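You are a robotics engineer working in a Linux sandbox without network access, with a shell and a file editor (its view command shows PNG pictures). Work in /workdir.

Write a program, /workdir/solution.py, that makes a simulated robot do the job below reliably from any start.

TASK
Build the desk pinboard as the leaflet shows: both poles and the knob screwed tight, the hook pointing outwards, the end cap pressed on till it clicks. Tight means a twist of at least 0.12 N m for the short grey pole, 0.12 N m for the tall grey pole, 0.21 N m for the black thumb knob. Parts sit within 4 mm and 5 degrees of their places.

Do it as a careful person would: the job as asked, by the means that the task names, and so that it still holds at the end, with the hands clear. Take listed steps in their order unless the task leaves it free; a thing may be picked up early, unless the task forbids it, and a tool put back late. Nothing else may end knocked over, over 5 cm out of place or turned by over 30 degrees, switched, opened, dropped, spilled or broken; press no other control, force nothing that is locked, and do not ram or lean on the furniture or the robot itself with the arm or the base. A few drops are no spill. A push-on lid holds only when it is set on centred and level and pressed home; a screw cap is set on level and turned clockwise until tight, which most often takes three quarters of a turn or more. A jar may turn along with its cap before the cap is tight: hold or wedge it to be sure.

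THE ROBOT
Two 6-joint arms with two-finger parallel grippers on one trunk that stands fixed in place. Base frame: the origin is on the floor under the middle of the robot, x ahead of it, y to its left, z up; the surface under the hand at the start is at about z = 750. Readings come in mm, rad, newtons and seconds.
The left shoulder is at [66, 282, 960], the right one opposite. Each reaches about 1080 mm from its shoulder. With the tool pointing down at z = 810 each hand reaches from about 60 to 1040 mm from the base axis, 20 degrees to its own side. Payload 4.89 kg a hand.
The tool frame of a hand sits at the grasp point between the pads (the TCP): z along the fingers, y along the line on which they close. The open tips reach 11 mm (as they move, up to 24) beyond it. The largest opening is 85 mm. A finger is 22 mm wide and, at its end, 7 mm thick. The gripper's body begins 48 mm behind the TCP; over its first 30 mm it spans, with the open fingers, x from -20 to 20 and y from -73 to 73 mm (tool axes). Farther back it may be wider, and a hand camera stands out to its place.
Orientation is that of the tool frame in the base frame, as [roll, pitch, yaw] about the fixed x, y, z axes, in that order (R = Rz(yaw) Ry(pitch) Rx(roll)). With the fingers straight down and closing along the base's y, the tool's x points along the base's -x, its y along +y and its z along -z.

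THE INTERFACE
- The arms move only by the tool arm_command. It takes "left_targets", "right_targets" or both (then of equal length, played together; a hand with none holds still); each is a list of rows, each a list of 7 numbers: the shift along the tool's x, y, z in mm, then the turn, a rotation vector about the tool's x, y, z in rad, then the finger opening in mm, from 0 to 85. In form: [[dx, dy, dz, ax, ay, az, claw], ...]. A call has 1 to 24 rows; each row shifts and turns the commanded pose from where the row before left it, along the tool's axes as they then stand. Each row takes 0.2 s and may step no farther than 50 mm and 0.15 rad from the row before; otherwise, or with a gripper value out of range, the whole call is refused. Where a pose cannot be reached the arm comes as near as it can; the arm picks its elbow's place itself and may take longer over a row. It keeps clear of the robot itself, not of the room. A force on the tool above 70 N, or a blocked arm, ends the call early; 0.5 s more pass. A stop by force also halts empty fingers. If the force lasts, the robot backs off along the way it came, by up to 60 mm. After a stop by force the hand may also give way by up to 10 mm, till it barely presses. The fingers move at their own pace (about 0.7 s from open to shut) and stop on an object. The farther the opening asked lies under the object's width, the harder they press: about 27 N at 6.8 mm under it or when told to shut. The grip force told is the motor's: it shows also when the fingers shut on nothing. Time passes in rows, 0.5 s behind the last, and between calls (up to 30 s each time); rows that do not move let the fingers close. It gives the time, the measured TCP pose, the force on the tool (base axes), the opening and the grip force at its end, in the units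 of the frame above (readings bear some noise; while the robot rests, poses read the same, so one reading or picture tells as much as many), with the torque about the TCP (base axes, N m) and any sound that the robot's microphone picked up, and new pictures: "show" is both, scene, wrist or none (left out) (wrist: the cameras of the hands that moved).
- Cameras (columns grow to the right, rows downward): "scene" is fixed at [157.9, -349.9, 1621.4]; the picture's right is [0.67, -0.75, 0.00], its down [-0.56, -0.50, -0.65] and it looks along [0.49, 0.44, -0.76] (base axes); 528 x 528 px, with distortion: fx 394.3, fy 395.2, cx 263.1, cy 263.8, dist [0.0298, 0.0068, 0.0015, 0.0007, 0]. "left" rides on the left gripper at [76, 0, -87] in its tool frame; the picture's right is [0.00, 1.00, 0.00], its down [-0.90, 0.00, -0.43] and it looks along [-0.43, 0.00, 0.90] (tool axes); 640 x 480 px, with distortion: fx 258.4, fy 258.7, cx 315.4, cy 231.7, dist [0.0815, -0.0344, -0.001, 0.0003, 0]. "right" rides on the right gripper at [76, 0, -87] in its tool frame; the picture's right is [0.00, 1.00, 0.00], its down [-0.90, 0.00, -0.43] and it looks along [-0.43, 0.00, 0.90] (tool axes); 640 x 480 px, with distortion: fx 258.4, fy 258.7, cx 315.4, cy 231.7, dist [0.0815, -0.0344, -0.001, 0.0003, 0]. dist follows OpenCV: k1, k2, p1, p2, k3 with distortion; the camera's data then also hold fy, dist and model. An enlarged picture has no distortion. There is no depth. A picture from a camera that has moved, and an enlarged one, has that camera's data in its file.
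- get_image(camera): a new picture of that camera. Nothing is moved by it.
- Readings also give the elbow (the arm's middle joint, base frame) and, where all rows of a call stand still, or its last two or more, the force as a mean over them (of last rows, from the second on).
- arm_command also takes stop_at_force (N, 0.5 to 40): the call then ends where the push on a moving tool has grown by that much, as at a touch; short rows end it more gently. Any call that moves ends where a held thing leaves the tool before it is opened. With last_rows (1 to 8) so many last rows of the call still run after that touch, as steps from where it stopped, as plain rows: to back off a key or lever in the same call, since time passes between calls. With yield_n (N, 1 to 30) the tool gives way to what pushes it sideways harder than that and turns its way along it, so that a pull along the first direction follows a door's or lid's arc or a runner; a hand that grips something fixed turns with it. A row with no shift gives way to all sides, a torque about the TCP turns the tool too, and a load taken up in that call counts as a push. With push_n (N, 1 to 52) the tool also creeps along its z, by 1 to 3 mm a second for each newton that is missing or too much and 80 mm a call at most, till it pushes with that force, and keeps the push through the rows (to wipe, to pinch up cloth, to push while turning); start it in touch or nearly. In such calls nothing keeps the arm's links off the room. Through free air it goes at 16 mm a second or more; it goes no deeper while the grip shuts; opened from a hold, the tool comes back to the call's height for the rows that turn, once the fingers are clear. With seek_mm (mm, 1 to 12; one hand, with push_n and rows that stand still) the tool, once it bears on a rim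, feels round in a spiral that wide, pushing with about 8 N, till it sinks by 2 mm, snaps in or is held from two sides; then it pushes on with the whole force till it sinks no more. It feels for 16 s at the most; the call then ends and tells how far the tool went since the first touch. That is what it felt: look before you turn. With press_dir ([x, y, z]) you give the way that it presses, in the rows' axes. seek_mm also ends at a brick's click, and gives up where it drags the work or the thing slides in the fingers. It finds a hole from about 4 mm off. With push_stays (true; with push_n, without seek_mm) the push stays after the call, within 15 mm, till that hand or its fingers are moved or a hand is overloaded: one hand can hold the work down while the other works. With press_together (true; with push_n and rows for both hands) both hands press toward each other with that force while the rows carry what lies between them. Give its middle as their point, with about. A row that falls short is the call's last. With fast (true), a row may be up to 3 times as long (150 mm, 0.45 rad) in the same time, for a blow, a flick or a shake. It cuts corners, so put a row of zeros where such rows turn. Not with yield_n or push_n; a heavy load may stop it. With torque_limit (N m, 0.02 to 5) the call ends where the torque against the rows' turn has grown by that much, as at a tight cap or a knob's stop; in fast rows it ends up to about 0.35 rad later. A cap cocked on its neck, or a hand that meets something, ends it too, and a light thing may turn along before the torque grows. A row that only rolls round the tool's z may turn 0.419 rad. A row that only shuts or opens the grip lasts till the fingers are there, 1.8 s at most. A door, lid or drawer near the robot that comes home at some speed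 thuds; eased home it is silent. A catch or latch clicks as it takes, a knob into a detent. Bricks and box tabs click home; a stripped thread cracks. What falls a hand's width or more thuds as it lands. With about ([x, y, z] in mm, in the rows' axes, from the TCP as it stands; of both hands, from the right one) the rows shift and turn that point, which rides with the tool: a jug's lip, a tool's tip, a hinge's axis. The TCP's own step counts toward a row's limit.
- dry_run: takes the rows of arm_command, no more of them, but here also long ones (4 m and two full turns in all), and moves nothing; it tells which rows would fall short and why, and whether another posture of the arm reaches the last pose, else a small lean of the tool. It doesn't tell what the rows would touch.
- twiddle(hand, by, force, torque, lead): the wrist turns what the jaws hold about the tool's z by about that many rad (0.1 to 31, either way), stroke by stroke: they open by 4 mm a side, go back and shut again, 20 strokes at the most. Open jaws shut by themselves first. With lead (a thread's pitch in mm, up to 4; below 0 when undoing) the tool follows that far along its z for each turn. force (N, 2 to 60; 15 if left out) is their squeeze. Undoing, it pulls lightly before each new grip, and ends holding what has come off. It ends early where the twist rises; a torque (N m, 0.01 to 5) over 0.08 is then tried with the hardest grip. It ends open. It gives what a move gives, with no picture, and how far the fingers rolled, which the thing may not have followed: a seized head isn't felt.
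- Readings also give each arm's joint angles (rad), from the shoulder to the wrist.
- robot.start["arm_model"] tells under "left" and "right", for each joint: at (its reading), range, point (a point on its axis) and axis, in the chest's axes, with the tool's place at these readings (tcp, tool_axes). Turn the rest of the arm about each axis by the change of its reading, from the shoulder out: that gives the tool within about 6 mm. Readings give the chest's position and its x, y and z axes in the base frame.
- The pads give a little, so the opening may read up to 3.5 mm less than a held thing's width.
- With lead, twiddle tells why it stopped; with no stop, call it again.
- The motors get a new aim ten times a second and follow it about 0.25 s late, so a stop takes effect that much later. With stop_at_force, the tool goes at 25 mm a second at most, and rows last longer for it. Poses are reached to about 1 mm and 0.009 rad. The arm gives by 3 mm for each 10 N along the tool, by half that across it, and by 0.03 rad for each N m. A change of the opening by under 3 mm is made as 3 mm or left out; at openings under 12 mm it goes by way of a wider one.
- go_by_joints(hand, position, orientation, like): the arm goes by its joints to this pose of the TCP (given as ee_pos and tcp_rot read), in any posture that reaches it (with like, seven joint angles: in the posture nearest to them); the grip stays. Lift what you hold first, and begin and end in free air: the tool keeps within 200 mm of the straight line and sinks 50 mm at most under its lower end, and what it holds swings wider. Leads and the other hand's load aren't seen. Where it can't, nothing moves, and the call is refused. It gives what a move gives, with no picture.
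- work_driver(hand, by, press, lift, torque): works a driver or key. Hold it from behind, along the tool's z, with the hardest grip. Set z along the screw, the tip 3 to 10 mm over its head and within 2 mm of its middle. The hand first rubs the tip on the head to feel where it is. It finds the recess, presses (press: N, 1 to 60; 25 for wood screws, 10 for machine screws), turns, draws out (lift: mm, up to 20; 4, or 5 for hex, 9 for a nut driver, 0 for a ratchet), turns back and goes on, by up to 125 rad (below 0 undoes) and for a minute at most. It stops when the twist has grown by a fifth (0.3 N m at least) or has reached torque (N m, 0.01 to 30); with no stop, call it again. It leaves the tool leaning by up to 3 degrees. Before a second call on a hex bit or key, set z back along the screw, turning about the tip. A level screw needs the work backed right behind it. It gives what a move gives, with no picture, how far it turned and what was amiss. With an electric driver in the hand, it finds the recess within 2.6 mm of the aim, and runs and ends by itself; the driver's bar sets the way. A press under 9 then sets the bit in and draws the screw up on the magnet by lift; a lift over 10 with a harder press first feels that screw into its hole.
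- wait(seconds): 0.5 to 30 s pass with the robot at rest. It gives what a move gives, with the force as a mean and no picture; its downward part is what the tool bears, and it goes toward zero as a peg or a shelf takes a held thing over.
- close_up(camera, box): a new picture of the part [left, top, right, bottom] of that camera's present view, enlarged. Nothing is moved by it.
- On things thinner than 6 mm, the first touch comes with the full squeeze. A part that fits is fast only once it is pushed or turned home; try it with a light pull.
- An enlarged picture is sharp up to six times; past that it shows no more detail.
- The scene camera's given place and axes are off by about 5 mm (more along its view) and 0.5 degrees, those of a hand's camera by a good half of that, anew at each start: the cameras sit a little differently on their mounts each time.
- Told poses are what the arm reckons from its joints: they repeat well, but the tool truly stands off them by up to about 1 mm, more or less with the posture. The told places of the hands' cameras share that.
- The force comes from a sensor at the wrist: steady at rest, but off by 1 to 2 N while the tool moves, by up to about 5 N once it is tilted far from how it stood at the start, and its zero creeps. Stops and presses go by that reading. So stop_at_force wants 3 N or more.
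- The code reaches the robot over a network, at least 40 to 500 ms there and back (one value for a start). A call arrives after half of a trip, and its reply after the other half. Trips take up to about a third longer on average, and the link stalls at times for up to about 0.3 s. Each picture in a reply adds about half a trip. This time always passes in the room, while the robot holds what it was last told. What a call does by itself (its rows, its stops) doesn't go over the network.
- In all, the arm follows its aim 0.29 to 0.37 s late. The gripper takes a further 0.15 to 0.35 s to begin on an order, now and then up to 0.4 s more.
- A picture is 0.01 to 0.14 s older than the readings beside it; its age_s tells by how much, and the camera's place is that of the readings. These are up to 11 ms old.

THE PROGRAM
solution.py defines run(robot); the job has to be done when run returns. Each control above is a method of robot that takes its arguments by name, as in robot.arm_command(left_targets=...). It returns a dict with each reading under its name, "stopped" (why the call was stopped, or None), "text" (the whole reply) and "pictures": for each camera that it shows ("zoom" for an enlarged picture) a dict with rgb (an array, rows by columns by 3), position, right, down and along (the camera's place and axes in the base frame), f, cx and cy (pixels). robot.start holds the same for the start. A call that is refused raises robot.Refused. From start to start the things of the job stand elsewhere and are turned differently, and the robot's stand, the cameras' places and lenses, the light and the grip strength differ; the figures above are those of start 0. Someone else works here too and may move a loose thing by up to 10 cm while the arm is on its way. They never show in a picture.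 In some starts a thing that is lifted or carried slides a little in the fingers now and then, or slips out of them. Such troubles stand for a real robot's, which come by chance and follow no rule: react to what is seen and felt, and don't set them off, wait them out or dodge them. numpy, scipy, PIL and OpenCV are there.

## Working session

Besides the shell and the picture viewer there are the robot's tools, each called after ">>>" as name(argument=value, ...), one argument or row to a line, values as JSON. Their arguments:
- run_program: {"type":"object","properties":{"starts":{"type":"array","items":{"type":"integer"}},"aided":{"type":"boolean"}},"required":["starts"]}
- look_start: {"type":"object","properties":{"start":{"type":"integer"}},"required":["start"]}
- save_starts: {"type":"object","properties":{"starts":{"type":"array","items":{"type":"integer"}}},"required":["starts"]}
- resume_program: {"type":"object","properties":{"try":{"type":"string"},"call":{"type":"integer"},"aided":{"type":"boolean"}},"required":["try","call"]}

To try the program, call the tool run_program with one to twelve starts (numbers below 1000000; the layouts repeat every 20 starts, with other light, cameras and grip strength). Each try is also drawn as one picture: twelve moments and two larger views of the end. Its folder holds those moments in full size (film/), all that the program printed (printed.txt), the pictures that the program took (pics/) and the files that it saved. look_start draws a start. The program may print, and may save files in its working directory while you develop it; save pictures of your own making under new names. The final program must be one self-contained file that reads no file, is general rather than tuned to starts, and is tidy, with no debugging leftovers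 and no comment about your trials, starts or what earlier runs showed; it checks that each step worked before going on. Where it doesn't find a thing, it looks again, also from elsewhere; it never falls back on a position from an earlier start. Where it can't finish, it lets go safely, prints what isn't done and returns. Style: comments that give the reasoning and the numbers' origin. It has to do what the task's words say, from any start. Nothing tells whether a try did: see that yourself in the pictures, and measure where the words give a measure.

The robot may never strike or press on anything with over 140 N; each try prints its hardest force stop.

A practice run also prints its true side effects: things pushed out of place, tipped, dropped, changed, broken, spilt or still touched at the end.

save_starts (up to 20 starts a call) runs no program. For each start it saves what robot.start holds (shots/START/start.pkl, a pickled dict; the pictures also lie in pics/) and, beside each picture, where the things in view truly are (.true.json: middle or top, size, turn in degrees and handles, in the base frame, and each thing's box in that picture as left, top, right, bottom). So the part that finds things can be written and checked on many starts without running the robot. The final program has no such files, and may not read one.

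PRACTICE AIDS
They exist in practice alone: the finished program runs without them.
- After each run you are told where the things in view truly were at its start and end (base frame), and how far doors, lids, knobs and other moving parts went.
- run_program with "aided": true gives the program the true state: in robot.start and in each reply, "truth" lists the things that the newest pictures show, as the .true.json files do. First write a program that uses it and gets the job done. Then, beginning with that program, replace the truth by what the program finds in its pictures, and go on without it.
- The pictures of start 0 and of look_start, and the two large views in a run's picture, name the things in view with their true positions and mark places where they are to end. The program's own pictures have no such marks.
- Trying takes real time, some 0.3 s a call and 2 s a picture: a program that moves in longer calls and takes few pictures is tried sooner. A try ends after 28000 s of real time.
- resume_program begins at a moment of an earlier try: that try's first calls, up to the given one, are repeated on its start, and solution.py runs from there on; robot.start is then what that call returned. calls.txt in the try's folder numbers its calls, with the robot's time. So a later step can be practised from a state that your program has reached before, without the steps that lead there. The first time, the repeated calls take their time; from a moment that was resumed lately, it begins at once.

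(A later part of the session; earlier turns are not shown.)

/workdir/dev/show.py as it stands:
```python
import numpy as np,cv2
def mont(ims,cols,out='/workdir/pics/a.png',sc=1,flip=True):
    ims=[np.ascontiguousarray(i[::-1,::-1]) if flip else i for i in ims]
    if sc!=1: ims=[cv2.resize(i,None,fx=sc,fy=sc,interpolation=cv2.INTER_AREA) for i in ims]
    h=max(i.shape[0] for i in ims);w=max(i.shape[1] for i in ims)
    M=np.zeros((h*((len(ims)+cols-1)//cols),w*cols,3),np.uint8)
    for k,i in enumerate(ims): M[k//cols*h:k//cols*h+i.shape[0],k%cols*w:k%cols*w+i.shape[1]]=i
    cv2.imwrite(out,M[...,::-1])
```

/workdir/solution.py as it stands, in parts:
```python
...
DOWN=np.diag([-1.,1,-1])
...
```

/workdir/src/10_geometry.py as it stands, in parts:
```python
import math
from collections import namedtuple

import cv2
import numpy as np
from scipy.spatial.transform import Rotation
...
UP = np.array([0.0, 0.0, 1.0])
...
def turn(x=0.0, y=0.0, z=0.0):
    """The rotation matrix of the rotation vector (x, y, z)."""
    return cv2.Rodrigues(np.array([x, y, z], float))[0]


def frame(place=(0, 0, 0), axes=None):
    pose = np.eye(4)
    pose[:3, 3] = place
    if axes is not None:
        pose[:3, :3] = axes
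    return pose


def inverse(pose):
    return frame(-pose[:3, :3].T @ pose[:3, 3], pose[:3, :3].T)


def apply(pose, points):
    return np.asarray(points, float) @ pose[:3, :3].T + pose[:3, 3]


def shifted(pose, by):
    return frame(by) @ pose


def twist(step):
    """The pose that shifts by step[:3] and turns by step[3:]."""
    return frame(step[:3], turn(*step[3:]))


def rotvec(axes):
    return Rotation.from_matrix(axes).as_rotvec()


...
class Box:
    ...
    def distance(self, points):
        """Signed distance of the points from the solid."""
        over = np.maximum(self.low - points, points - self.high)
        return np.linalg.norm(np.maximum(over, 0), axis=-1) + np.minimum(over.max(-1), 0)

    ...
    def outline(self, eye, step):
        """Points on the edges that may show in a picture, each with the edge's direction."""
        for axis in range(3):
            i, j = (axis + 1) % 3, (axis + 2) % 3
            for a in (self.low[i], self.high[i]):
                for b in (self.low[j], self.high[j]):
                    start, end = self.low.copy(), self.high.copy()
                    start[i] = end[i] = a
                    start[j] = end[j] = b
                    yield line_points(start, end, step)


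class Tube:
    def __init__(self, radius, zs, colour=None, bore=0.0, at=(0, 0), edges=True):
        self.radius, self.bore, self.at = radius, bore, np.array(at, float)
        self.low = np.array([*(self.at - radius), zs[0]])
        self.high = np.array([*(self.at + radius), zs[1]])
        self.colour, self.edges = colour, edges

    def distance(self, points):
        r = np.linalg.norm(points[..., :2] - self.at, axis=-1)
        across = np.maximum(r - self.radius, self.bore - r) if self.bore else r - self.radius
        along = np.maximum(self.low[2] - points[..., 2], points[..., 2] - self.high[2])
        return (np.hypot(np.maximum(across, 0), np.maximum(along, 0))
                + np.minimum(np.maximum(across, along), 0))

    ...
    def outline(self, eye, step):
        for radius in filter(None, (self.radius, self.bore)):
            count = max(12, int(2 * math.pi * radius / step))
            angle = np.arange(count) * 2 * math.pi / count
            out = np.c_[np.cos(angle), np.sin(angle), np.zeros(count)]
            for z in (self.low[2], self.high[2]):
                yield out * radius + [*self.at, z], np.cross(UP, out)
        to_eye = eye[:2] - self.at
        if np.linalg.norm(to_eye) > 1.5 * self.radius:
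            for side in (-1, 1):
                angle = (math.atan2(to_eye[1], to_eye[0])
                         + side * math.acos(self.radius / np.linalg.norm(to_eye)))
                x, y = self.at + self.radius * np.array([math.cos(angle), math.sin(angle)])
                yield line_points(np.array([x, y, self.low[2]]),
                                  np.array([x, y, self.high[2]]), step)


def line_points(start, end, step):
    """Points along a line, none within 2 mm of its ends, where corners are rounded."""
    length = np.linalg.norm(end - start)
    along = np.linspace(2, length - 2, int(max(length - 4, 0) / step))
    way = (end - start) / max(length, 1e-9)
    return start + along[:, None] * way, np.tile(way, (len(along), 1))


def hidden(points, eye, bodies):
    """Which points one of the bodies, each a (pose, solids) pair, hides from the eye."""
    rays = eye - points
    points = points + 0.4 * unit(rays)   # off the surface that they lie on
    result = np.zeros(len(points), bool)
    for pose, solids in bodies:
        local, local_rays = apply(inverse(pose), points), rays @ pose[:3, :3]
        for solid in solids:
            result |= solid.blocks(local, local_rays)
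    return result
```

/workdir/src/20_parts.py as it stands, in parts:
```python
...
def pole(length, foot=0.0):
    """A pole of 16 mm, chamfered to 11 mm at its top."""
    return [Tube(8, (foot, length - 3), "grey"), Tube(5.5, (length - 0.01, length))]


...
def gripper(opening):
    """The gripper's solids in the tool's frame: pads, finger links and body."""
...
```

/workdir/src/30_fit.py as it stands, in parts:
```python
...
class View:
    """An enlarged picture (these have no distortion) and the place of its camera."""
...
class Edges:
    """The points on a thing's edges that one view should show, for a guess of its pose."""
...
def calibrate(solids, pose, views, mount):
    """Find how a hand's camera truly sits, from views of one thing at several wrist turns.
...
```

```bash
cd /workdir && cat > src/40_arm.py <<'EOF'

# ======================================================================================
# An arm, its gripper and its camera
# ======================================================================================

class Arm:
    def __init__(self, robot, hand):
        self.robot, self.hand = robot, hand
        self.side = 1 if hand == "left" else -1
        self.root = np.add(robot.start["chest position"], robot.start["arm_model"][hand]["point"][0])
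        self.read(robot.start)
        self.aim, self.opening = self.pose, 85.0
        self.lens = robot.start["pictures"][hand]
        self.camera = inverse(self.pose) @ camera_pose(self.lens)   # in the tool's frame, as told
        self.mount = np.eye(4)                                      # its correction

    def read(self, reply):
        angles = reply[self.hand + "_tcp_rot"]
        self.pose = frame(reply[self.hand + "_ee_pos"], Rotation.from_euler("xyz", angles).as_matrix())
        self.width = reply[self.hand + "_gripper_width"]
        self.force = np.array(reply[self.hand + "_ft_force"])
        self.torque = np.array(reply[self.hand + "_ft_torque"])
        self.reply = reply

    def follow(self, poses, **options):
        """Play one row for each pose; returns why the arm stopped early, or None."""
        for first in range(0, len(poses), 24):
            rows = []
            for pose in poses[first:first + 24]:
                step, self.aim = inverse(self.aim) @ pose, pose
                rows.append([*map(float, [*step[:3, 3], *rotvec(step[:3, :3]), self.opening])])
            self.read(self.robot.arm_command(**{self.hand + "_targets": rows}, **options))
            if self.reply["stopped"] or "push_n" in options:
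                self.aim = self.pose
                return self.reply["stopped"]
        return None

    def move(self, pose, step=35, **options):
        return self.follow(between(self.aim, pose, step) + [pose], **options)

    def grip(self, opening):
        self.opening = min(opening, 85.0)
        self.follow([self.aim] * 3)

    def steer(self, pose, point):
        """Go to the pose, so that this point (in the tool's frame) truly gets to its place.

        The arm rounds a pose to about 1 mm and 0.009 rad, but tells where it then is.
        """
        self.move(pose)
        for _ in range(3):
            miss = apply(pose, point) - apply(self.pose, point)
            if np.abs(miss).max() < 0.45:
                break
            self.move(shifted(self.aim, miss))

    def look(self, points, margin=12):
        """An enlarged picture that frames the points, as far as the camera sees them."""
        local = apply(inverse(self.pose @ self.camera), points)
        local[:, 2] = np.maximum(local[:, 2], 20)
        lens = self.lens
        pixels = lens["f"] * local[:, :2] / local[:, 2:]
        # The lens's first term of distortion is all that matters for framing.
        pixels *= 1 + lens["dist"][0] * np.minimum((pixels ** 2).sum(1, keepdims=True) / lens["f"] ** 2, 1)
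        size = np.array(lens["rgb"].shape[1::-1])
        pixels = np.clip(pixels + [lens["cx"], lens["cy"]], 0, size)
        low, high = pixels.min(0) - margin, pixels.max(0) + margin
        box = size * np.clip(((high - low) / size).max(), 1 / 6, 1)   # sharp up to six times
        corner = np.clip((low + high - box) / 2, 0, size - box)
        reply = self.robot.close_up(camera=self.hand, box=[*map(round, [*corner, *(corner + box)])])
        return View(reply["pictures"]["zoom"], self.mount, [(self.pose, gripper(self.width))])


def camera_pose(picture):
    axes = np.array([picture["right"], picture["down"], picture["along"]]).T
    return frame(picture["position"], Rotation.from_matrix(axes).as_matrix())


def between(start, end, step):
    """Poses on the straight way, at most step mm and 0.14 rad (a row's limit is 0.15) apart."""
    shift, swing = end[:3, 3] - start[:3, 3], rotvec(start[:3, :3].T @ end[:3, :3])
    count = math.ceil(max(np.linalg.norm(shift) / step, np.linalg.norm(swing) / 0.14, 1e-3))
    return [frame(start[:3, 3] + share * shift, start[:3, :3] @ turn(*(share * swing)))
            for share in np.arange(1, count + 1) / count]
EOF
cat > dev/exp.py <<'EOF'
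# ---- experiment helpers
import pickle
LOG=open('log.txt','w')
np.set_printoptions(precision=2,suppress=True,linewidth=200)
def log(*a): print(*a,file=LOG,flush=True)
def ps(P): return f"{P[:3,3]} r{np.degrees(rotvec(P[:3,:3]))}"
def tpose(t,off=(0,0),z=750):
    R=turn(z=math.radians(t['yaw'])); return frame(np.array([*t['centre'][:2],z])+R@[*off,0],R)
def corners(solids):
    lo=np.min([s.low for s in solids],0); hi=np.max([s.high for s in solids],0)
    return np.array([[x,y,z] for x in(lo[0],hi[0]) for y in(lo[1],hi[1]) for z in(lo[2],hi[2])])
N=[0]
def snap(tag,view,*bodies):
    im=view.rgb.copy()
    for pose,solids in bodies:
        for u,v in Edges(view,solids,pose,8).pixels: cv2.circle(im,(int(round(u*16)),int(round(v*16))),14,(255,0,0),-1,cv2.LINE_AA,4)
    N[0]+=1; cv2.imwrite(f'v{N[0]:03d}_{tag}.jpg',im[::-1,::-1,::-1])
def st(a,tag):
    r=a.reply; extra=[l for l in r['text'].split('\n') if not l.startswith(('left_','right_','chest','t:','left j','right j'))]
    log(f"  [{tag}] t{r['t']:.0f} p{a.pose[:3,3]} d_aim{a.pose[:3,3]-a.aim[:3,3]} F{a.force} T{a.torque} w{a.width} g{r[a.hand+'_gripper_force']} stop={r['stopped']} {extra}")
def calib(a,Q):
    views=[]; c=apply(Q,(0,-26,0))
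    for yaw,dy in((0,0),(-85,0),(85,0),(0,100*a.side)):
        a.move(frame((c[0],c[1]+dy,1060),turn(z=math.radians(yaw))@DOWN),48)
        views.append(a.look(apply(Q,corners(LEDGE)),20))
    a.mount,Q,e=calibrate(LEDGE,Q,views,np.eye(4)); log('cal',a.hand,ps(a.mount),ps(Q),e)
    return Q
FLAT=(4,4,0.7,0,0,0.03)
def see(a,tag,solids,P,spread=FLAT,about=None,pts=None):
    vs=[a.look(apply(P,p)) for p in (pts or [corners(solids)])]
    f=fit(solids,P,vs,spread,about); log('see',tag,ps(f.pose),f'sup {f.support:.2f} n{f.count} shift',ps(inverse(P)@f.pose))
    for v in vs: snap(tag,v,(f.pose,solids))
    return f.pose
def up(P,d): return shifted(P,(0,0,d))
def near(p,r): return np.array(p)+r*np.array([[1,1,1],[-1,-1,-1],[1,-1,0],[-1,1,0.]])
EOF
cat > dev/e1.py <<'EOF'
def run(robot):
    T={t['name']:t for t in robot.start['truth']}
    L,R=Arm(robot,'left'),Arm(robot,'right')
    L.move(frame((350,330,1180),DOWN),48)
    a=R
    Q=calib(a,tpose(T['pen ledge'],(0,26)))
    B=tpose(T['pinboard base'],(0,23.3))
    G=frame((10,-39,6+22),turn(z=0)@DOWN)   # tool in the ledge's frame
    a.move(up(B@G,200)); B=see(a,'base',BASE,B)
    a.opening=70
    a.move(up(Q@G,170)); Q=see(a,'ledge',LEDGE,Q)
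    a.steer(up(Q@G,30),np.zeros(3)); st(a,'over')
    a.move(up(a.aim,-30),stop_at_force=8); st(a,'down')
    a.grip(0); st(a,'grip')
    H=inverse(a.pose)@Q
    a.move(up(a.aim,50),15); st(a,'lift')
    P=see(a,'ledge_hand',LEDGE,a.pose@H,(3,1,3,0.01,0.03,0.01),a.pose,[np.array([[-120,-70,0],[-120,20,0],[20,-70,20],[20,20,0]])])
    H=inverse(a.pose)@P; log('H',ps(H))
    a.move(up(B,45)@inverse(H),25); st(a,'over base')
    P=see(a,'ledge_hand',LEDGE,a.pose@H,(3,1,3,0.01,0.03,0.01),a.pose,[np.array([[-120,-70,0],[-120,20,0],[20,-70,20],[20,20,0]])])
    H=inverse(a.pose)@P; log('H',ps(H))
    a.steer(up(B,35)@inverse(H),H[:3,3]); st(a,'steer'); log('rel',ps(inverse(B)@a.pose@H))
    a.move(up(a.aim,-24),3,stop_at_force=6); st(a,'insert'); log('rel',ps(inverse(B)@a.pose@H))
    a.follow([a.aim]*3); st(a,'rest')
    a.grip(62); st(a,'open')
    a.move(up(a.aim,200)); st(a,'up')
    B=see(a,'base',BASE+[],B)
    see(a,'ledge_on',LEDGE,up(B,14),(2,2,10,0,0.03,0.01))
    # poles
    for name,S,x,top in(('short grey pole',SHORT_POLE,-STUD,145),('tall grey pole',TALL_POLE,STUD,187.5)):
        P=frame((*T[name]['centre'][:2],756))
        vis=pole(top,32)+S[2:]
        G=frame((0,0,top-6),DOWN)
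        a.opening=40
        a.move(frame((*a.aim[:2,3],1130),DOWN)); a.move(frame((*P[:2,3],1130),DOWN))
        a.move(up(P@G,70))
        P=see(a,'pole',vis,P,(3,3,1,0.03,0.03,0),pts=[corners(vis)])
        a.steer(up(P@G,45),np.zeros(3)); a.move(up(a.aim,-45),stop_at_force=8); st(a,'down')
        a.grip(0); st(a,'grip')
        H=inverse(a.pose)@P
        a.move(up(a.aim,50),15); st(a,'lift')
        a.move(frame((*a.aim[:2,3],756+top+180),DOWN)); 
        tgt=apply(B,(x,0,31))
        a.move(frame((*tgt[:2],756+top+180),DOWN)); st(a,'carried')
        a.move(frame(tgt+[0,0,12])@G)
        pts=[near((0,0,5),14),near((0,0,top-50),20)]
        P=see(a,'pole_hand',S,a.pose@H,(3,0.7,3,0.015,0.03,0),a.pose,pts)
        H=inverse(a.pose)@P; log('H',ps(inverse(H)))
        B=see(a,'stud',BASE,B,(2,2,0.7,0,0,0.004),pts=[near((x,-10,20),45)])
        tgt=apply(B,(x,0,31))
        a.steer(frame(tgt+[0,0,4],DOWN@H[:3,:3])@inverse(H),H[:3,3]); st(a,'steer'); log('rel',ps(inverse(B)@a.pose@H))
        a.move(up(a.aim,-16),2,stop_at_force=5); st(a,'touch'); log('rel',ps(inverse(B)@a.pose@H))
        snap('touch',a.look(apply(B,near((x,0,30),25))))
        for k in range(8):
            a.read(robot.twiddle(hand=a.hand,by=31 if k else 6,force=15,torque=0.2,lead=1)); st(a,'twiddle'); a.aim=a.pose; log('rel',ps(inverse(B)@a.pose@H))
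            snap('tw',a.look(apply(B,near((x,0,30),25))))
            if a.reply['stopped'] or 'tight' in a.reply['text']: break
        a.grip(40); a.move(up(a.aim,70)); st(a,'up')
        B=see(a,'base',BASE,B)
EOF
cat > build.sh <<'EOF'
#!/bin/sh
# usage: build.sh [extra files]; concatenates the sources (and extras) into solution.py
cd /workdir; cat src/*.py "$@" > solution.py; python3 -c "import ast;ast.parse(open('solution.py').read())"
EOF
chmod +x build.sh; ./build.sh dev/exp.py dev/e1.py
```

```text
(no output)
```

>>> run_program(
  starts=[9],
  aided=true,
)

```text
start 9: the program ran to its end; ended at 293 s after 86 calls; force stops 0; side effects: none; picture: runs/008_start9/film.png
truly, at the start (base frame, mm): pinboard base middle [659.0, 45.0, 765.0], turned -89.0 degrees; pen ledge middle [517.0, 31.0, 760.0], turned -90.0 degrees; pink felt panel middle [817.0, 330.0, 816.0], turned -99.0 degrees; headset hook middle [713.0, 322.0, 761.0], turned -106.0 degrees; purple spacer middle [688.0, -183.0, 772.0], turned 112.0 degrees; small maple shelf middle [556.0, 386.0, 761.0], turned 83.0 degrees; teal pen cup middle [628.0, 499.0, 781.0], turned 46.0 degrees; short grey pole middle [701.0, -290.0, 828.0], turned -93.0 degrees; tall grey pole middle [698.0, -354.0, 857.0], turned -93.0 degrees; cream end cap middle [488.0, -193.0, 760.0], turned 104.0 degrees; black thumb knob middle [501.0, -397.0, 760.0], turned 160.0 degrees; pole block middle [700.0, -322.0, 768.0], turned -93.0 degrees; yellow card pack middle [700.0, -485.0, 760.0], turned -6.0 degrees; pinboard leaflet middle [843.0, -152.0, 895.0], turned -91.0 degrees; board wiper middle [560.0, -485.0, 760.0], turned 4.0 degrees; panel rest middle [817.0, 330.0, 764.0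], turned -99.0 degrees
truly, at the end (base frame, mm): pinboard base middle [659.0, 45.0, 765.0], turned -89.0 degrees; pen ledge middle [656.0, 45.0, 774.0], turned -89.0 degrees; pink felt panel middle [817.0, 330.0, 816.0], turned -99.0 degrees; headset hook middle [713.0, 322.0, 761.0], turned -106.0 degrees; purple spacer middle [690.0, -190.0, 772.0], turned 111.0 degrees; small maple shelf middle [556.0, 386.0, 761.0], turned 83.0 degrees; teal pen cup middle [628.0, 499.0, 781.0], turned 46.0 degrees; short grey pole middle [678.0, 180.0, 840.0], turned -94.0 degrees; tall grey pole middle [682.0, -168.0, 758.0], turned -63.0 degrees; cream end cap middle [488.0, -193.0, 760.0], turned 104.0 degrees; black thumb knob middle [501.0, -397.0, 760.0], turned 160.0 degrees; pinboard leaflet middle [843.0, -152.0, 895.0], turned -91.0 degrees; pole block middle [700.0, -321.0, 768.0], turned -92.0 degrees
truly, parts that move: brown kit box lid flap turns from 90 (shut) to 0 (open) degrees: 0 at the start, 0 to 0 on the way, 0 at the end
```

```bash
cd /workdir/runs/008_start9 && cat log.txt | cut -c1-520; ls
```

```text
cal right [ 0.79 -1.03  3.21] r[ 0.24 -0.01  0.16] [543.05  30.01 750.  ] r[  0.    -0.04 -90.46] 0.2862465555469761
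see base [681.11  45.38 749.95] r[  0.     0.   -88.56] sup 0.87 n282 shift [ 0.01 -1.19 -0.05] r[0.   0.   0.44]
see ledge [542.96  29.96 750.01] r[  0.    -0.04 -90.49] sup 0.94 n488 shift [ 0.05 -0.09  0.01] r[-0.   -0.   -0.03]
  [over] t32 p[503.5  20.4 808.3] d_aim[ 0.07 -0.42  0.3 ] F[ 0.4  0.5 -0.2] T[-0.07  0.04  0.01] w70.3 g0.0 stop=None []
  [down] t35 p[503.7  20.5 778.8] d_aim[ 0.27 -0.32  0.8 ] F[0.  0.6 0.6] T[-0.08 -0.01  0.  ] w70.3 g0.0 stop=None []
  [grip] t38 p[503.6  20.5 778.8] d_aim[ 0.17 -0.32  0.8 ] F[0.  0.1 0.4] T[0.06 0.01 0.04] w48.0 g32.9 stop=None []
  [lift] t40 p[503.3  20.1 828.2] d_aim[-0.13 -0.72  0.2 ] F[ 0.1  0.2 -1.7] T[-0.04  0.06 -0.02] w48.0 g33.0 stop=None []
see ledge_hand [542.27  30.43 800.45] r[ -0.11  -0.2  -90.44] sup 0.78 n438 shift [-0.92 -0.4   1.06] r[ 0.03 -0.06  0.05]
H [10.66 38.82 27.83] r[  0.19 179.69   0.06]
  [over base] t43 p[642.1  32.9 822.4] d_aim[-0.43 -0.77 -0.29] F[-0.2  0.5 -1.3] T[-0.13 -0.02  0.01] w48.0 g32.4 stop=None []
see ledge_hand [681.19  43.86 794.54] r[  0.1    0.16 -88.7 ] sup 0.80 n439 shift [ 0.84  0.45 -0.21] r[-0.09 -0.15 -0.04]
H [ 9.82 39.27 28.03] r[  0.13 179.54   0.2 ]
  [steer] t45 p[642.   34.4 813.1] d_aim[-0.02 -0.    0.29] F[-0.1  0.4 -0.8] T[-0.08 -0.01  0.  ] w48.0 g32.4 stop=None []
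rel [ 0.02 -0.01 35.29] r[-0.03  0.17 -0.15]
  [insert] t48 p[642.5  34.7 793. ] d_aim[0. 0. 0.] F[ 0.3  0.4 -0.5] T[ 0.02  0.05 -0.01] w48.0 g32.4 stop=stopped in row 9 (right hand): the force on the tool changed by as much as was asked; the commanded pose now lies on the row's line, as far along as the tool got ["stopped in row 9 (right hand): the force on the tool changed by as much as was asked; the commanded pose now lies on the row's line, as far along as the tool got"]
rel [-0.15  0.55 15.23] r[ 0.08 -0.06 -0.15]
  [rest] t50 p[642.5  34.6 793. ] d_aim[ 0.  -0.1  0. ] F[ 0.2  0.  -0.7] T[0.03 0.04 0.01] w48.0 g33.0 stop=None []
  [open] t52 p[642.5  34.7 793. ] d_aim[0. 0. 0.] F[0.1 0.2 0. ] T[-0.04  0.01  0.01] w62.4 g0.0 stop=None []
  [up] t55 p[642.4  34.8 992.3] d_aim[-0.1  0.1 -0.7] F[ 0.1  0.6 -0.6] T[-0.1   0.02 -0.01] w62.4 g0.1 stop=None []
see base [680.97  45.55 750.09] r[  0.     0.   -88.49] sup 0.85 n280 shift [-0.17 -0.13  0.14] r[0.   0.   0.07]
see ledge_on [681.57  45.6  764.39] r[  0.22  -0.23 -88.8 ] sup 0.94 n482 shift [-0.04  0.61  0.31] r[ 0.29 -0.01 -0.32]
see pole [ 701.23 -290.09  756.25] r[0.04 0.22 0.  ] sup 0.76 n445 shift [ 0.23 -0.09  0.25] r[0.04 0.22 0.  ]
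  [down] t76 p[ 701.4 -289.5  895.3] d_aim[-0.02 -0.26 -0.59] F[0.2 0.8 0.1] T[-0.12  0.03  0.01] w40.3 g0.1 stop=None []
  [grip] t78 p[ 701.4 -289.5  895.5] d_aim[-0.02 -0.26 -0.39] F[0.2 0.5 0.4] T[-0.1   0.02  0.01] w16.1 g32.5 stop=None []
  [lift] t80 p[ 701.6 -290.1  945.1] d_aim[ 0.18 -0.86 -0.79] F[ 0.3  0.4 -1. ] T[-0.06  0.04 -0.02] w16.1 g33.0 stop=None []
  [carried] t86 p[ 677.4  156.6 1079. ] d_aim[  0.  -23.9  -2. ] F[ 0.4  0.3 -0.8] T[-0.05  0.07  0.02] w16.1 g32.9 stop=None ['right hand out of reach, approached as far as the arm can: row 14 (row 14: joint 3 at its end (1 is at the shoulder); short by 24.0 mm and 0.0 rad)']
see pole_hand [680.68 157.24 790.58] r[ 0.29 -0.46 -0.06] sup 0.86 n611 shift [ 0.68  0.36 -0.38] r[ 0.14  0.   -0.  ]
H [ -1.06   0.67 139.63] r[  -0.05 -179.94   -0.04]
see stud [681.58  45.63 750.07] r[  0.     0.   -88.65] sup 0.85 n205 shift [-0.07  0.61 -0.02] r[ 0.    0.   -0.16]
  [steer] t94 p[675.8 180.2 924.8] d_aim[  0.9  -23.57  -2.28] F[ 0.2 -0.1 -0.9] T[0.   0.02 0.  ] w16.1 g32.1 stop=None []
rel [-134.66   -0.42   35.11] r[ 0.59 -0.14 88.59]
  [touch] t96 p[677.3 180.5 911.4] d_aim[0. 0. 0.] F[ 3.7  1.9 -2. ] T[-0.08 -0.11  0.01] w16.1 g32.8 stop=stopped in row 9 (right hand): the force on the tool changed by as much as was asked; the commanded pose now lies on the row's line, as far along as the tool got ["stopped in row 9 (right hand): the force on the tool changed by as much as was asked; the commanded pose now lies on the row's line, as far along as the tool got"]
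rel [-134.64    1.36   21.72] r[ 0.59 -0.32 88.59]
  [twiddle] t126 p[677.4 180.6 911. ] d_aim[ 0.1  0.1 -0.4] F[ 0.4  0.4 -0.2] T[-0.06  0.06  0.  ] w24.7 g0.1 stop=None ['fingers rolled: 6.004', 'strokes: 4']
rel [-135.41    2.46   21.34] r[  0.94  -0.63 104.76]
  [twiddle] t191 p[677.9 181.3 908.7] d_aim[ 0.5  0.7 -2.3] F[0.2 0.2 0.3] T[-0.03  0.02  0.01] w24.7 g0.0 stop=None ['fingers rolled: 17.977', 'strokes: 7']
rel [-134.41   -1.19   19.  ] r[  0.19  -0.22 -25.14]
  [twiddle] t218 p[677.2 180.7 907.8] d_aim[-0.7 -0.6 -0.9] F[0.3 0.2 0.2] T[-0.02  0.03  0.  ] w24.7 g0.1 stop=the twist at the wrist rose to the torque asked for ['fingers rolled: 1.868', 'strokes: 3', 'stopped: the twist at the wrist rose to the torque asked for']
rel [-133.33    0.2    18.12] r[ 0.22 -0.42 54.16]
  [up] t222 p[677.4 181.  978.1] d_aim[0.2 0.3 0.3] F[0.4 0.6 0.1] T[-0.11  0.05  0.  ] w40.1 g0.0 stop=None []
see base [680.98  44.2  749.62] r[  0.    0.  -88.6] sup 0.72 n395 shift [ 1.42 -0.63 -0.44] r[0.   0.   0.05]
see pole [ 696.07 -354.49  755.54] r[-0.38 -0.06  0.  ] sup 0.86 n85 shift [-1.93 -0.49 -0.46] r[-0.38 -0.06  0.  ]
  [down] t243 p[ 699.6 -349.1  937.1] d_aim[-164.37  -33.8   -83.15] F[0.4 0.1 0.2] T[-0.05  0.05  0.01] w39.6 g0.0 stop=None []
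  [grip] t245 p[ 699.5 -349.4  937.2] d_aim[-164.47  -34.1   -83.05] F[-0.4 -1.3  0.8] T[-0.31  0.07  0.01] w16.1 g32.6 stop=None []
  [lift] t247 p[ 699.6 -349.2  987.3] d_aim[-164.37  -33.9   -82.95] F[ 0.   0.4 -1.2] T[-0.07  0.01  0.  ] w16.1 g33.0 stop=None []
  [carried] t252 p[ 597.7  -80.4 1040.9] d_aim[-86.58  10.36 -82.6 ] F[ 0.6  0.  -0.8] T[-0.03  0.09  0.01] w16.1 g32.7 stop=None []
see pole_hand [604.03 -81.28 733.33] r[ 0.75 -0.93  0.01] sup 0.56 n604 shift [ 5.21  1.65 11.28] r[ 0.47 -0.12  0.  ]
H [ -1.25   3.61 170.38] r[ 28.11 177.77  -1.27]
see stud [683.06  44.95 748.92] r[  0.     0.   -88.52] sup 0.64 n236 shift [-0.7   2.09 -0.71] r[0.   0.   0.08]
  [steer] t263 p[685.8 -87.1 954.5] d_aim[-83.5  -17.19 -82.27] F[ 0.6  0.2 -1.1] T[-0.04  0.05  0.02] w16.1 g33.0 stop=None []
rel [133.16   2.2   35.18] r[ 1.12  0.24 88.47]
  [touch] t266 p[685.4 -86.9 937.6] d_aim[-83.9  -16.99 -83.17] F[ 0.3  0.  -0.1] T[-0.03  0.02  0.02] w16.1 g32.5 stop=None []
rel [132.95   1.81  18.28] r[ 1.12  0.24 88.47]
  [twiddle] t288 p[685.8 -86.6 934.7] d_aim[-83.5  -16.69 -86.07] F[0.2 0.5 0.6] T[-0.1   0.03  0.01] w0.0 g26.6 stop=the grip shut on nothing ['fingers rolled: 2.094', 'strokes: 2', 'stopped: the grip shut on nothing']
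rel [130.69   2.39  15.39] r[  0.66   0.51 148.29]
  [up] t292 p[ 685.8  -86.4 1004.8] d_aim[0.  0.2 0.1] F[ 0.5 -0.1  0. ] T[0.02 0.08 0.  ] w40.1 g0.0 stop=None []
see base [681.78  46.56 749.25] r[  0.     0.   -88.71] sup 0.70 n378 shift [-1.64 -1.24  0.33] r[ 0.    0.   -0.18]
calls.txt
film
film.png
log.txt
pics
printed.txt
solution.py
v001_base.jpg
v002_ledge.jpg
v003_ledge_hand.jpg
v004_ledge_hand.jpg
v005_base.jpg
v006_ledge_on.jpg
v007_pole.jpg
v008_pole_hand.jpg
v009_pole_hand.jpg
v010_stud.jpg
v011_touch.jpg
v012_tw.jpg
v013_tw.jpg
v014_tw.jpg
v015_base.jpg
v016_pole.jpg
v017_pole_hand.jpg
v018_pole_hand.jpg
v019_stud.jpg
v020_touch.jpg
v021_tw.jpg
v022_base.jpg
```

View /workdir/runs/008_start9/film.png

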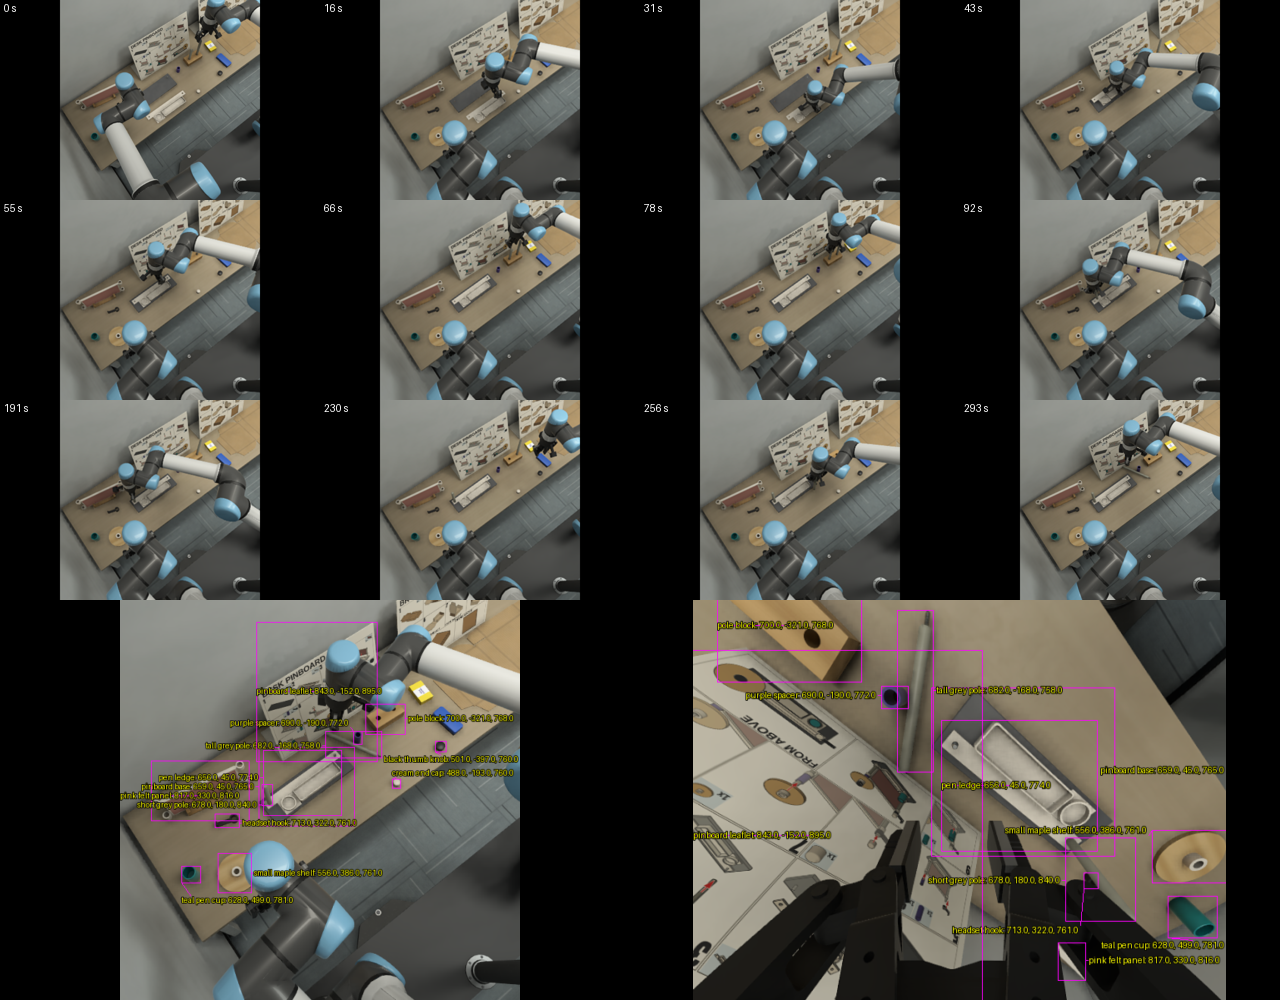

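```bash
cd /workdir && cat > dev/m.py <<'EOF'
import sys,glob,cv2
sys.path.insert(0,'/workdir/dev')
from show import mont
run=sys.argv[1]; cols=int(sys.argv[2]); sc=float(sys.argv[3])
fs=[f for p in sys.argv[4:] for f in sorted(glob.glob(f'/workdir/runs/{run}/v{p}*.jpg' if not p.isdigit() else f'/workdir/runs/{run}/v{int(p):03d}*.jpg'))]
ims=[]
for f in fs:
    im=cv2.imread(f)[...,::-1].copy(); cv2.putText(im,f.split('/')[-1][:-4],(5,20),0,0.7,(255,255,0),2); ims.append(im)
mont(ims,cols,sc=sc,flip=False)
EOF
python3 dev/m.py 008_start9 3 0.8 3 4 6 8 9 10 11 13 14
```

```text
(no output)
```

View /workdir/pics/a.png

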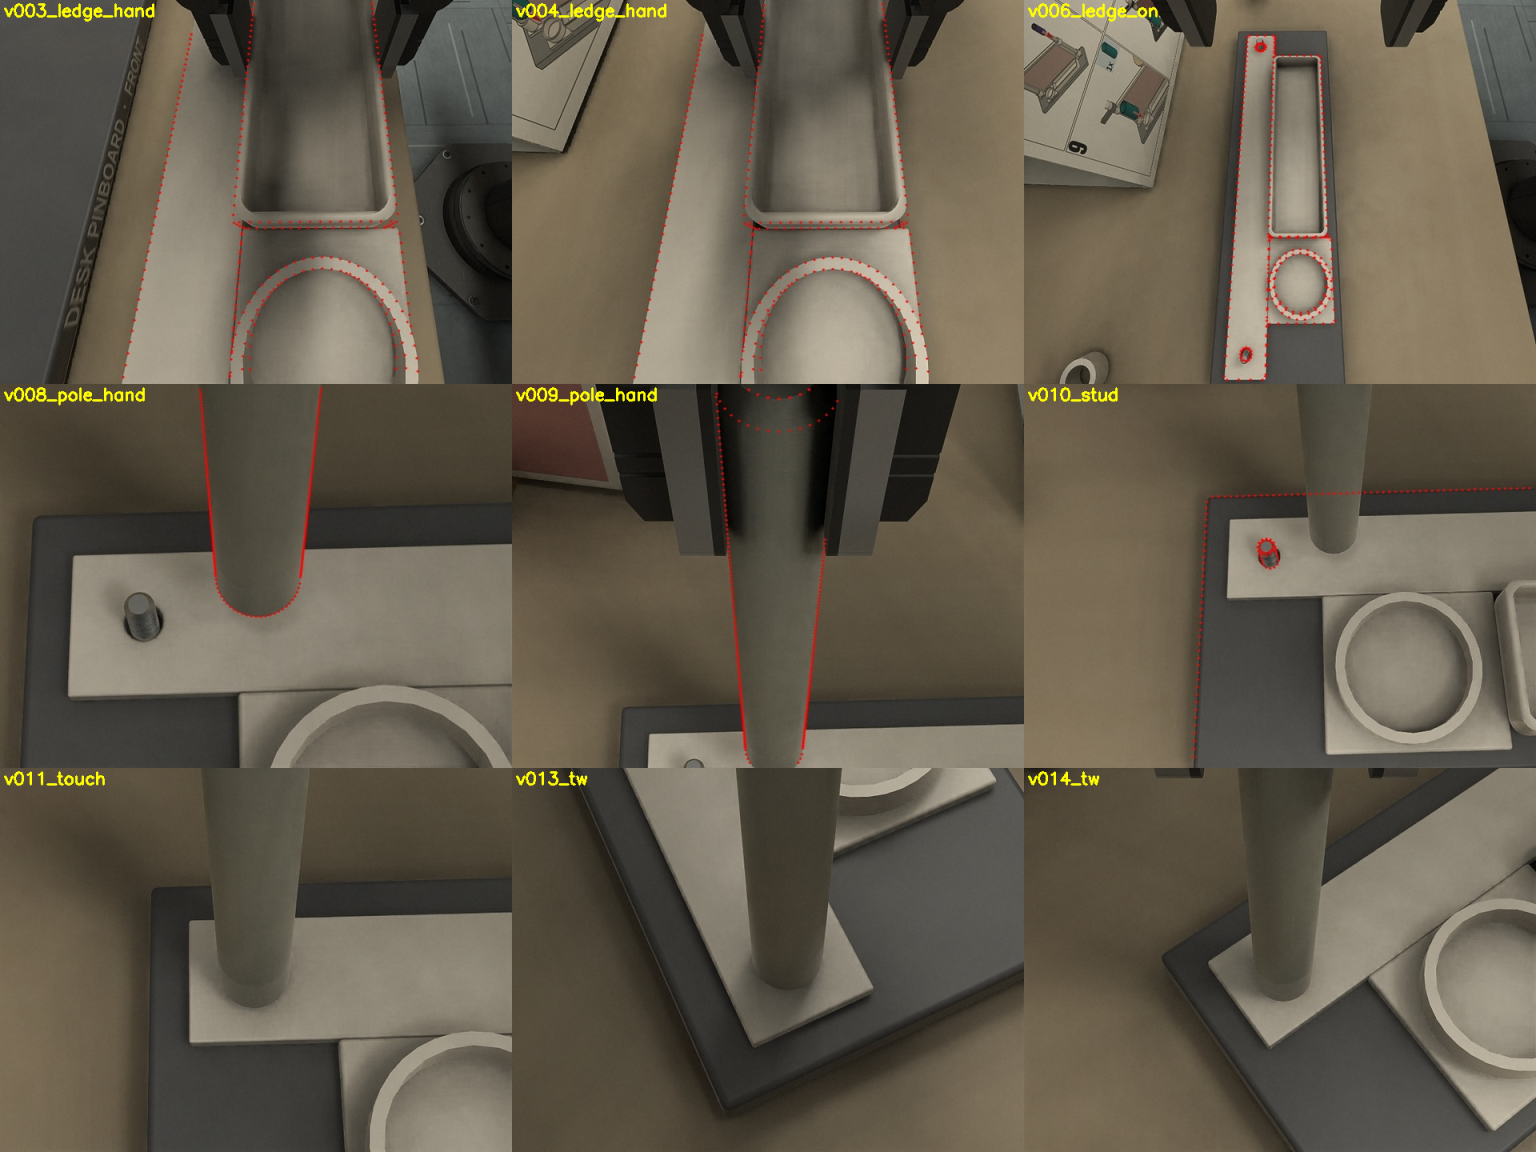

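```bash
cd /workdir
python3 - <<'EOF'
import re
p='/workdir/src/10_geometry.py'; s=open(p).read()
s=s.replace('''import math
from collections import namedtuple
''','''import math
from collections import namedtuple
from functools import lru_cache
from itertools import product
''')
s=s.replace('''def twist(step):''','''def raised(pose, by):
    return shifted(pose, by * UP)


def twist(step):''')
s=s.replace('''                    yield line_points(start, end, step)

''','''                    yield line_points(start, end, step)

    def skin(self, step):
        """Points all over the surface, about step apart."""
        ticks = (np.linspace(a, b, math.ceil((b - a) / step) + 1) for a, b in zip(self.low, self.high))
        points = np.array(list(product(*ticks)))
        return points[self.distance(points) > -1e-6]

''')
s=s.replace('''                                  np.array([x, y, self.high[2]]), step)

''','''                                  np.array([x, y, self.high[2]]), step)

    def skin(self, step):
        angles = np.linspace(0, 2 * math.pi, max(8, int(2 * math.pi * self.radius / step)), False)
        levels = np.linspace(self.low[2], self.high[2], math.ceil((self.high - self.low)[2] / step) + 1)
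        return np.array([[*(self.at + self.radius * np.array([math.cos(a), math.sin(a)])), z]
                         for a, z in product(angles, levels)])

''')
s=s.replace('''def hidden(points, eye, bodies):''','''def hull(solids):
    """The box round all the solids."""
    return Box(*zip(np.min([s.low for s in solids], 0), np.max([s.high for s in solids], 0)))


def skin(solids, step):
    return np.vstack([solid.skin(step) for solid in solids])


def gap(points, radii, bodies, enough=25.0):
    """The least room between balls at the points and the bodies, each a (pose, solids) pair."""
    for pose, solids in bodies:
        local = apply(inverse(pose), points)
        near = hull(solids).distance(local) - radii < enough
        if near.any():
            enough = min(enough, *((s.distance(local[near]) - radii[near]).min() for s in solids))
    return enough


def hidden(points, eye, bodies):''')
s=s.replace('''Which points one of the bodies, each a (pose, solids) pair, hides from the eye.''','''Which points one of the bodies hides from the eye.''')
open(p,'w').write(s)
EOF
cat > dev/e2.py <<'EOF'
def run(robot):
    L,R=Arm(robot,'left'),Arm(robot,'right')
    L.move(frame((560,200,1000),DOWN),48)
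    out=[]
    R.move(frame((560,-200,1150),DOWN),48)
    Rr=turn(x=math.radians(65))@turn(z=math.pi/2)@DOWN
    R.move(frame((530,-120,1080),Rr))
    for yaw in (0,-90,90):
        L.move(frame((560,200,1000),turn(z=math.radians(yaw))@DOWN),48)
        v=R.look(apply(L.pose,corners([Box((-60,110),(-70,70),(-200,30))])),5)
        out.append((v.rgb,v.f,v.centre,v.told,L.pose))
        snap('hand',v,(L.pose,gripper(85)+[Box((50,105),(-25,25),(-125,-78))]))
    pickle.dump(out,open('d.pkl','wb'))
EOF
./build.sh dev/exp.py dev/e2.py
```

```text
(no output)
```

>>> run_program(
  starts=[9],
  aided=true,
)

```text
start 9: the program ran to its end; ended at 21 s after 9 calls; force stops 0; side effects: none; picture: runs/009_start9/film.png
truly, at the start (base frame, mm): pinboard base middle [659.0, 45.0, 765.0], turned -89.0 degrees; pen ledge middle [517.0, 31.0, 760.0], turned -90.0 degrees; pink felt panel middle [817.0, 330.0, 816.0], turned -99.0 degrees; headset hook middle [713.0, 322.0, 761.0], turned -106.0 degrees; purple spacer middle [688.0, -183.0, 772.0], turned 112.0 degrees; small maple shelf middle [556.0, 386.0, 761.0], turned 83.0 degrees; teal pen cup middle [628.0, 499.0, 781.0], turned 46.0 degrees; short grey pole middle [701.0, -290.0, 828.0], turned -93.0 degrees; tall grey pole middle [698.0, -354.0, 857.0], turned -93.0 degrees; cream end cap middle [488.0, -193.0, 760.0], turned 104.0 degrees; black thumb knob middle [501.0, -397.0, 760.0], turned 160.0 degrees; pole block middle [700.0, -322.0, 768.0], turned -93.0 degrees; yellow card pack middle [700.0, -485.0, 760.0], turned -6.0 degrees; pinboard leaflet middle [843.0, -152.0, 895.0], turned -91.0 degrees; board wiper middle [560.0, -485.0, 760.0], turned 4.0 degrees; panel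 rest middle [817.0, 330.0, 764.0], turned -99.0 degrees
truly, at the end (base frame, mm): pinboard base middle [659.0, 45.0, 765.0], turned -89.0 degrees; pen ledge middle [517.0, 31.0, 760.0], turned -90.0 degrees; pink felt panel middle [817.0, 330.0, 816.0], turned -99.0 degrees; headset hook middle [713.0, 322.0, 761.0], turned -106.0 degrees; purple spacer middle [688.0, -183.0, 772.0], turned 112.0 degrees; small maple shelf middle [556.0, 386.0, 761.0], turned 83.0 degrees; teal pen cup middle [628.0, 499.0, 781.0], turned 46.0 degrees; short grey pole middle [701.0, -290.0, 828.0], turned -93.0 degrees; tall grey pole middle [698.0, -354.0, 857.0], turned -93.0 degrees; cream end cap middle [488.0, -193.0, 760.0], turned 104.0 degrees; black thumb knob middle [501.0, -397.0, 760.0], turned 160.0 degrees; panel rest middle [817.0, 330.0, 764.0], turned -99.0 degrees; pinboard leaflet middle [843.0, -152.0, 895.0], turned -91.0 degrees; pole block middle [700.0, -322.0, 768.0], turned -93.0 degrees
truly, parts that move: brown kit box lid flap turns from 90 (shut) to 0 (open) degrees: 0 at the start, 0 to 0 on the way, 0 at the end
```

```bash
cd /workdir && python3 dev/m.py 009_start9 3 1 1 2 3
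```

```text
(no output)
```

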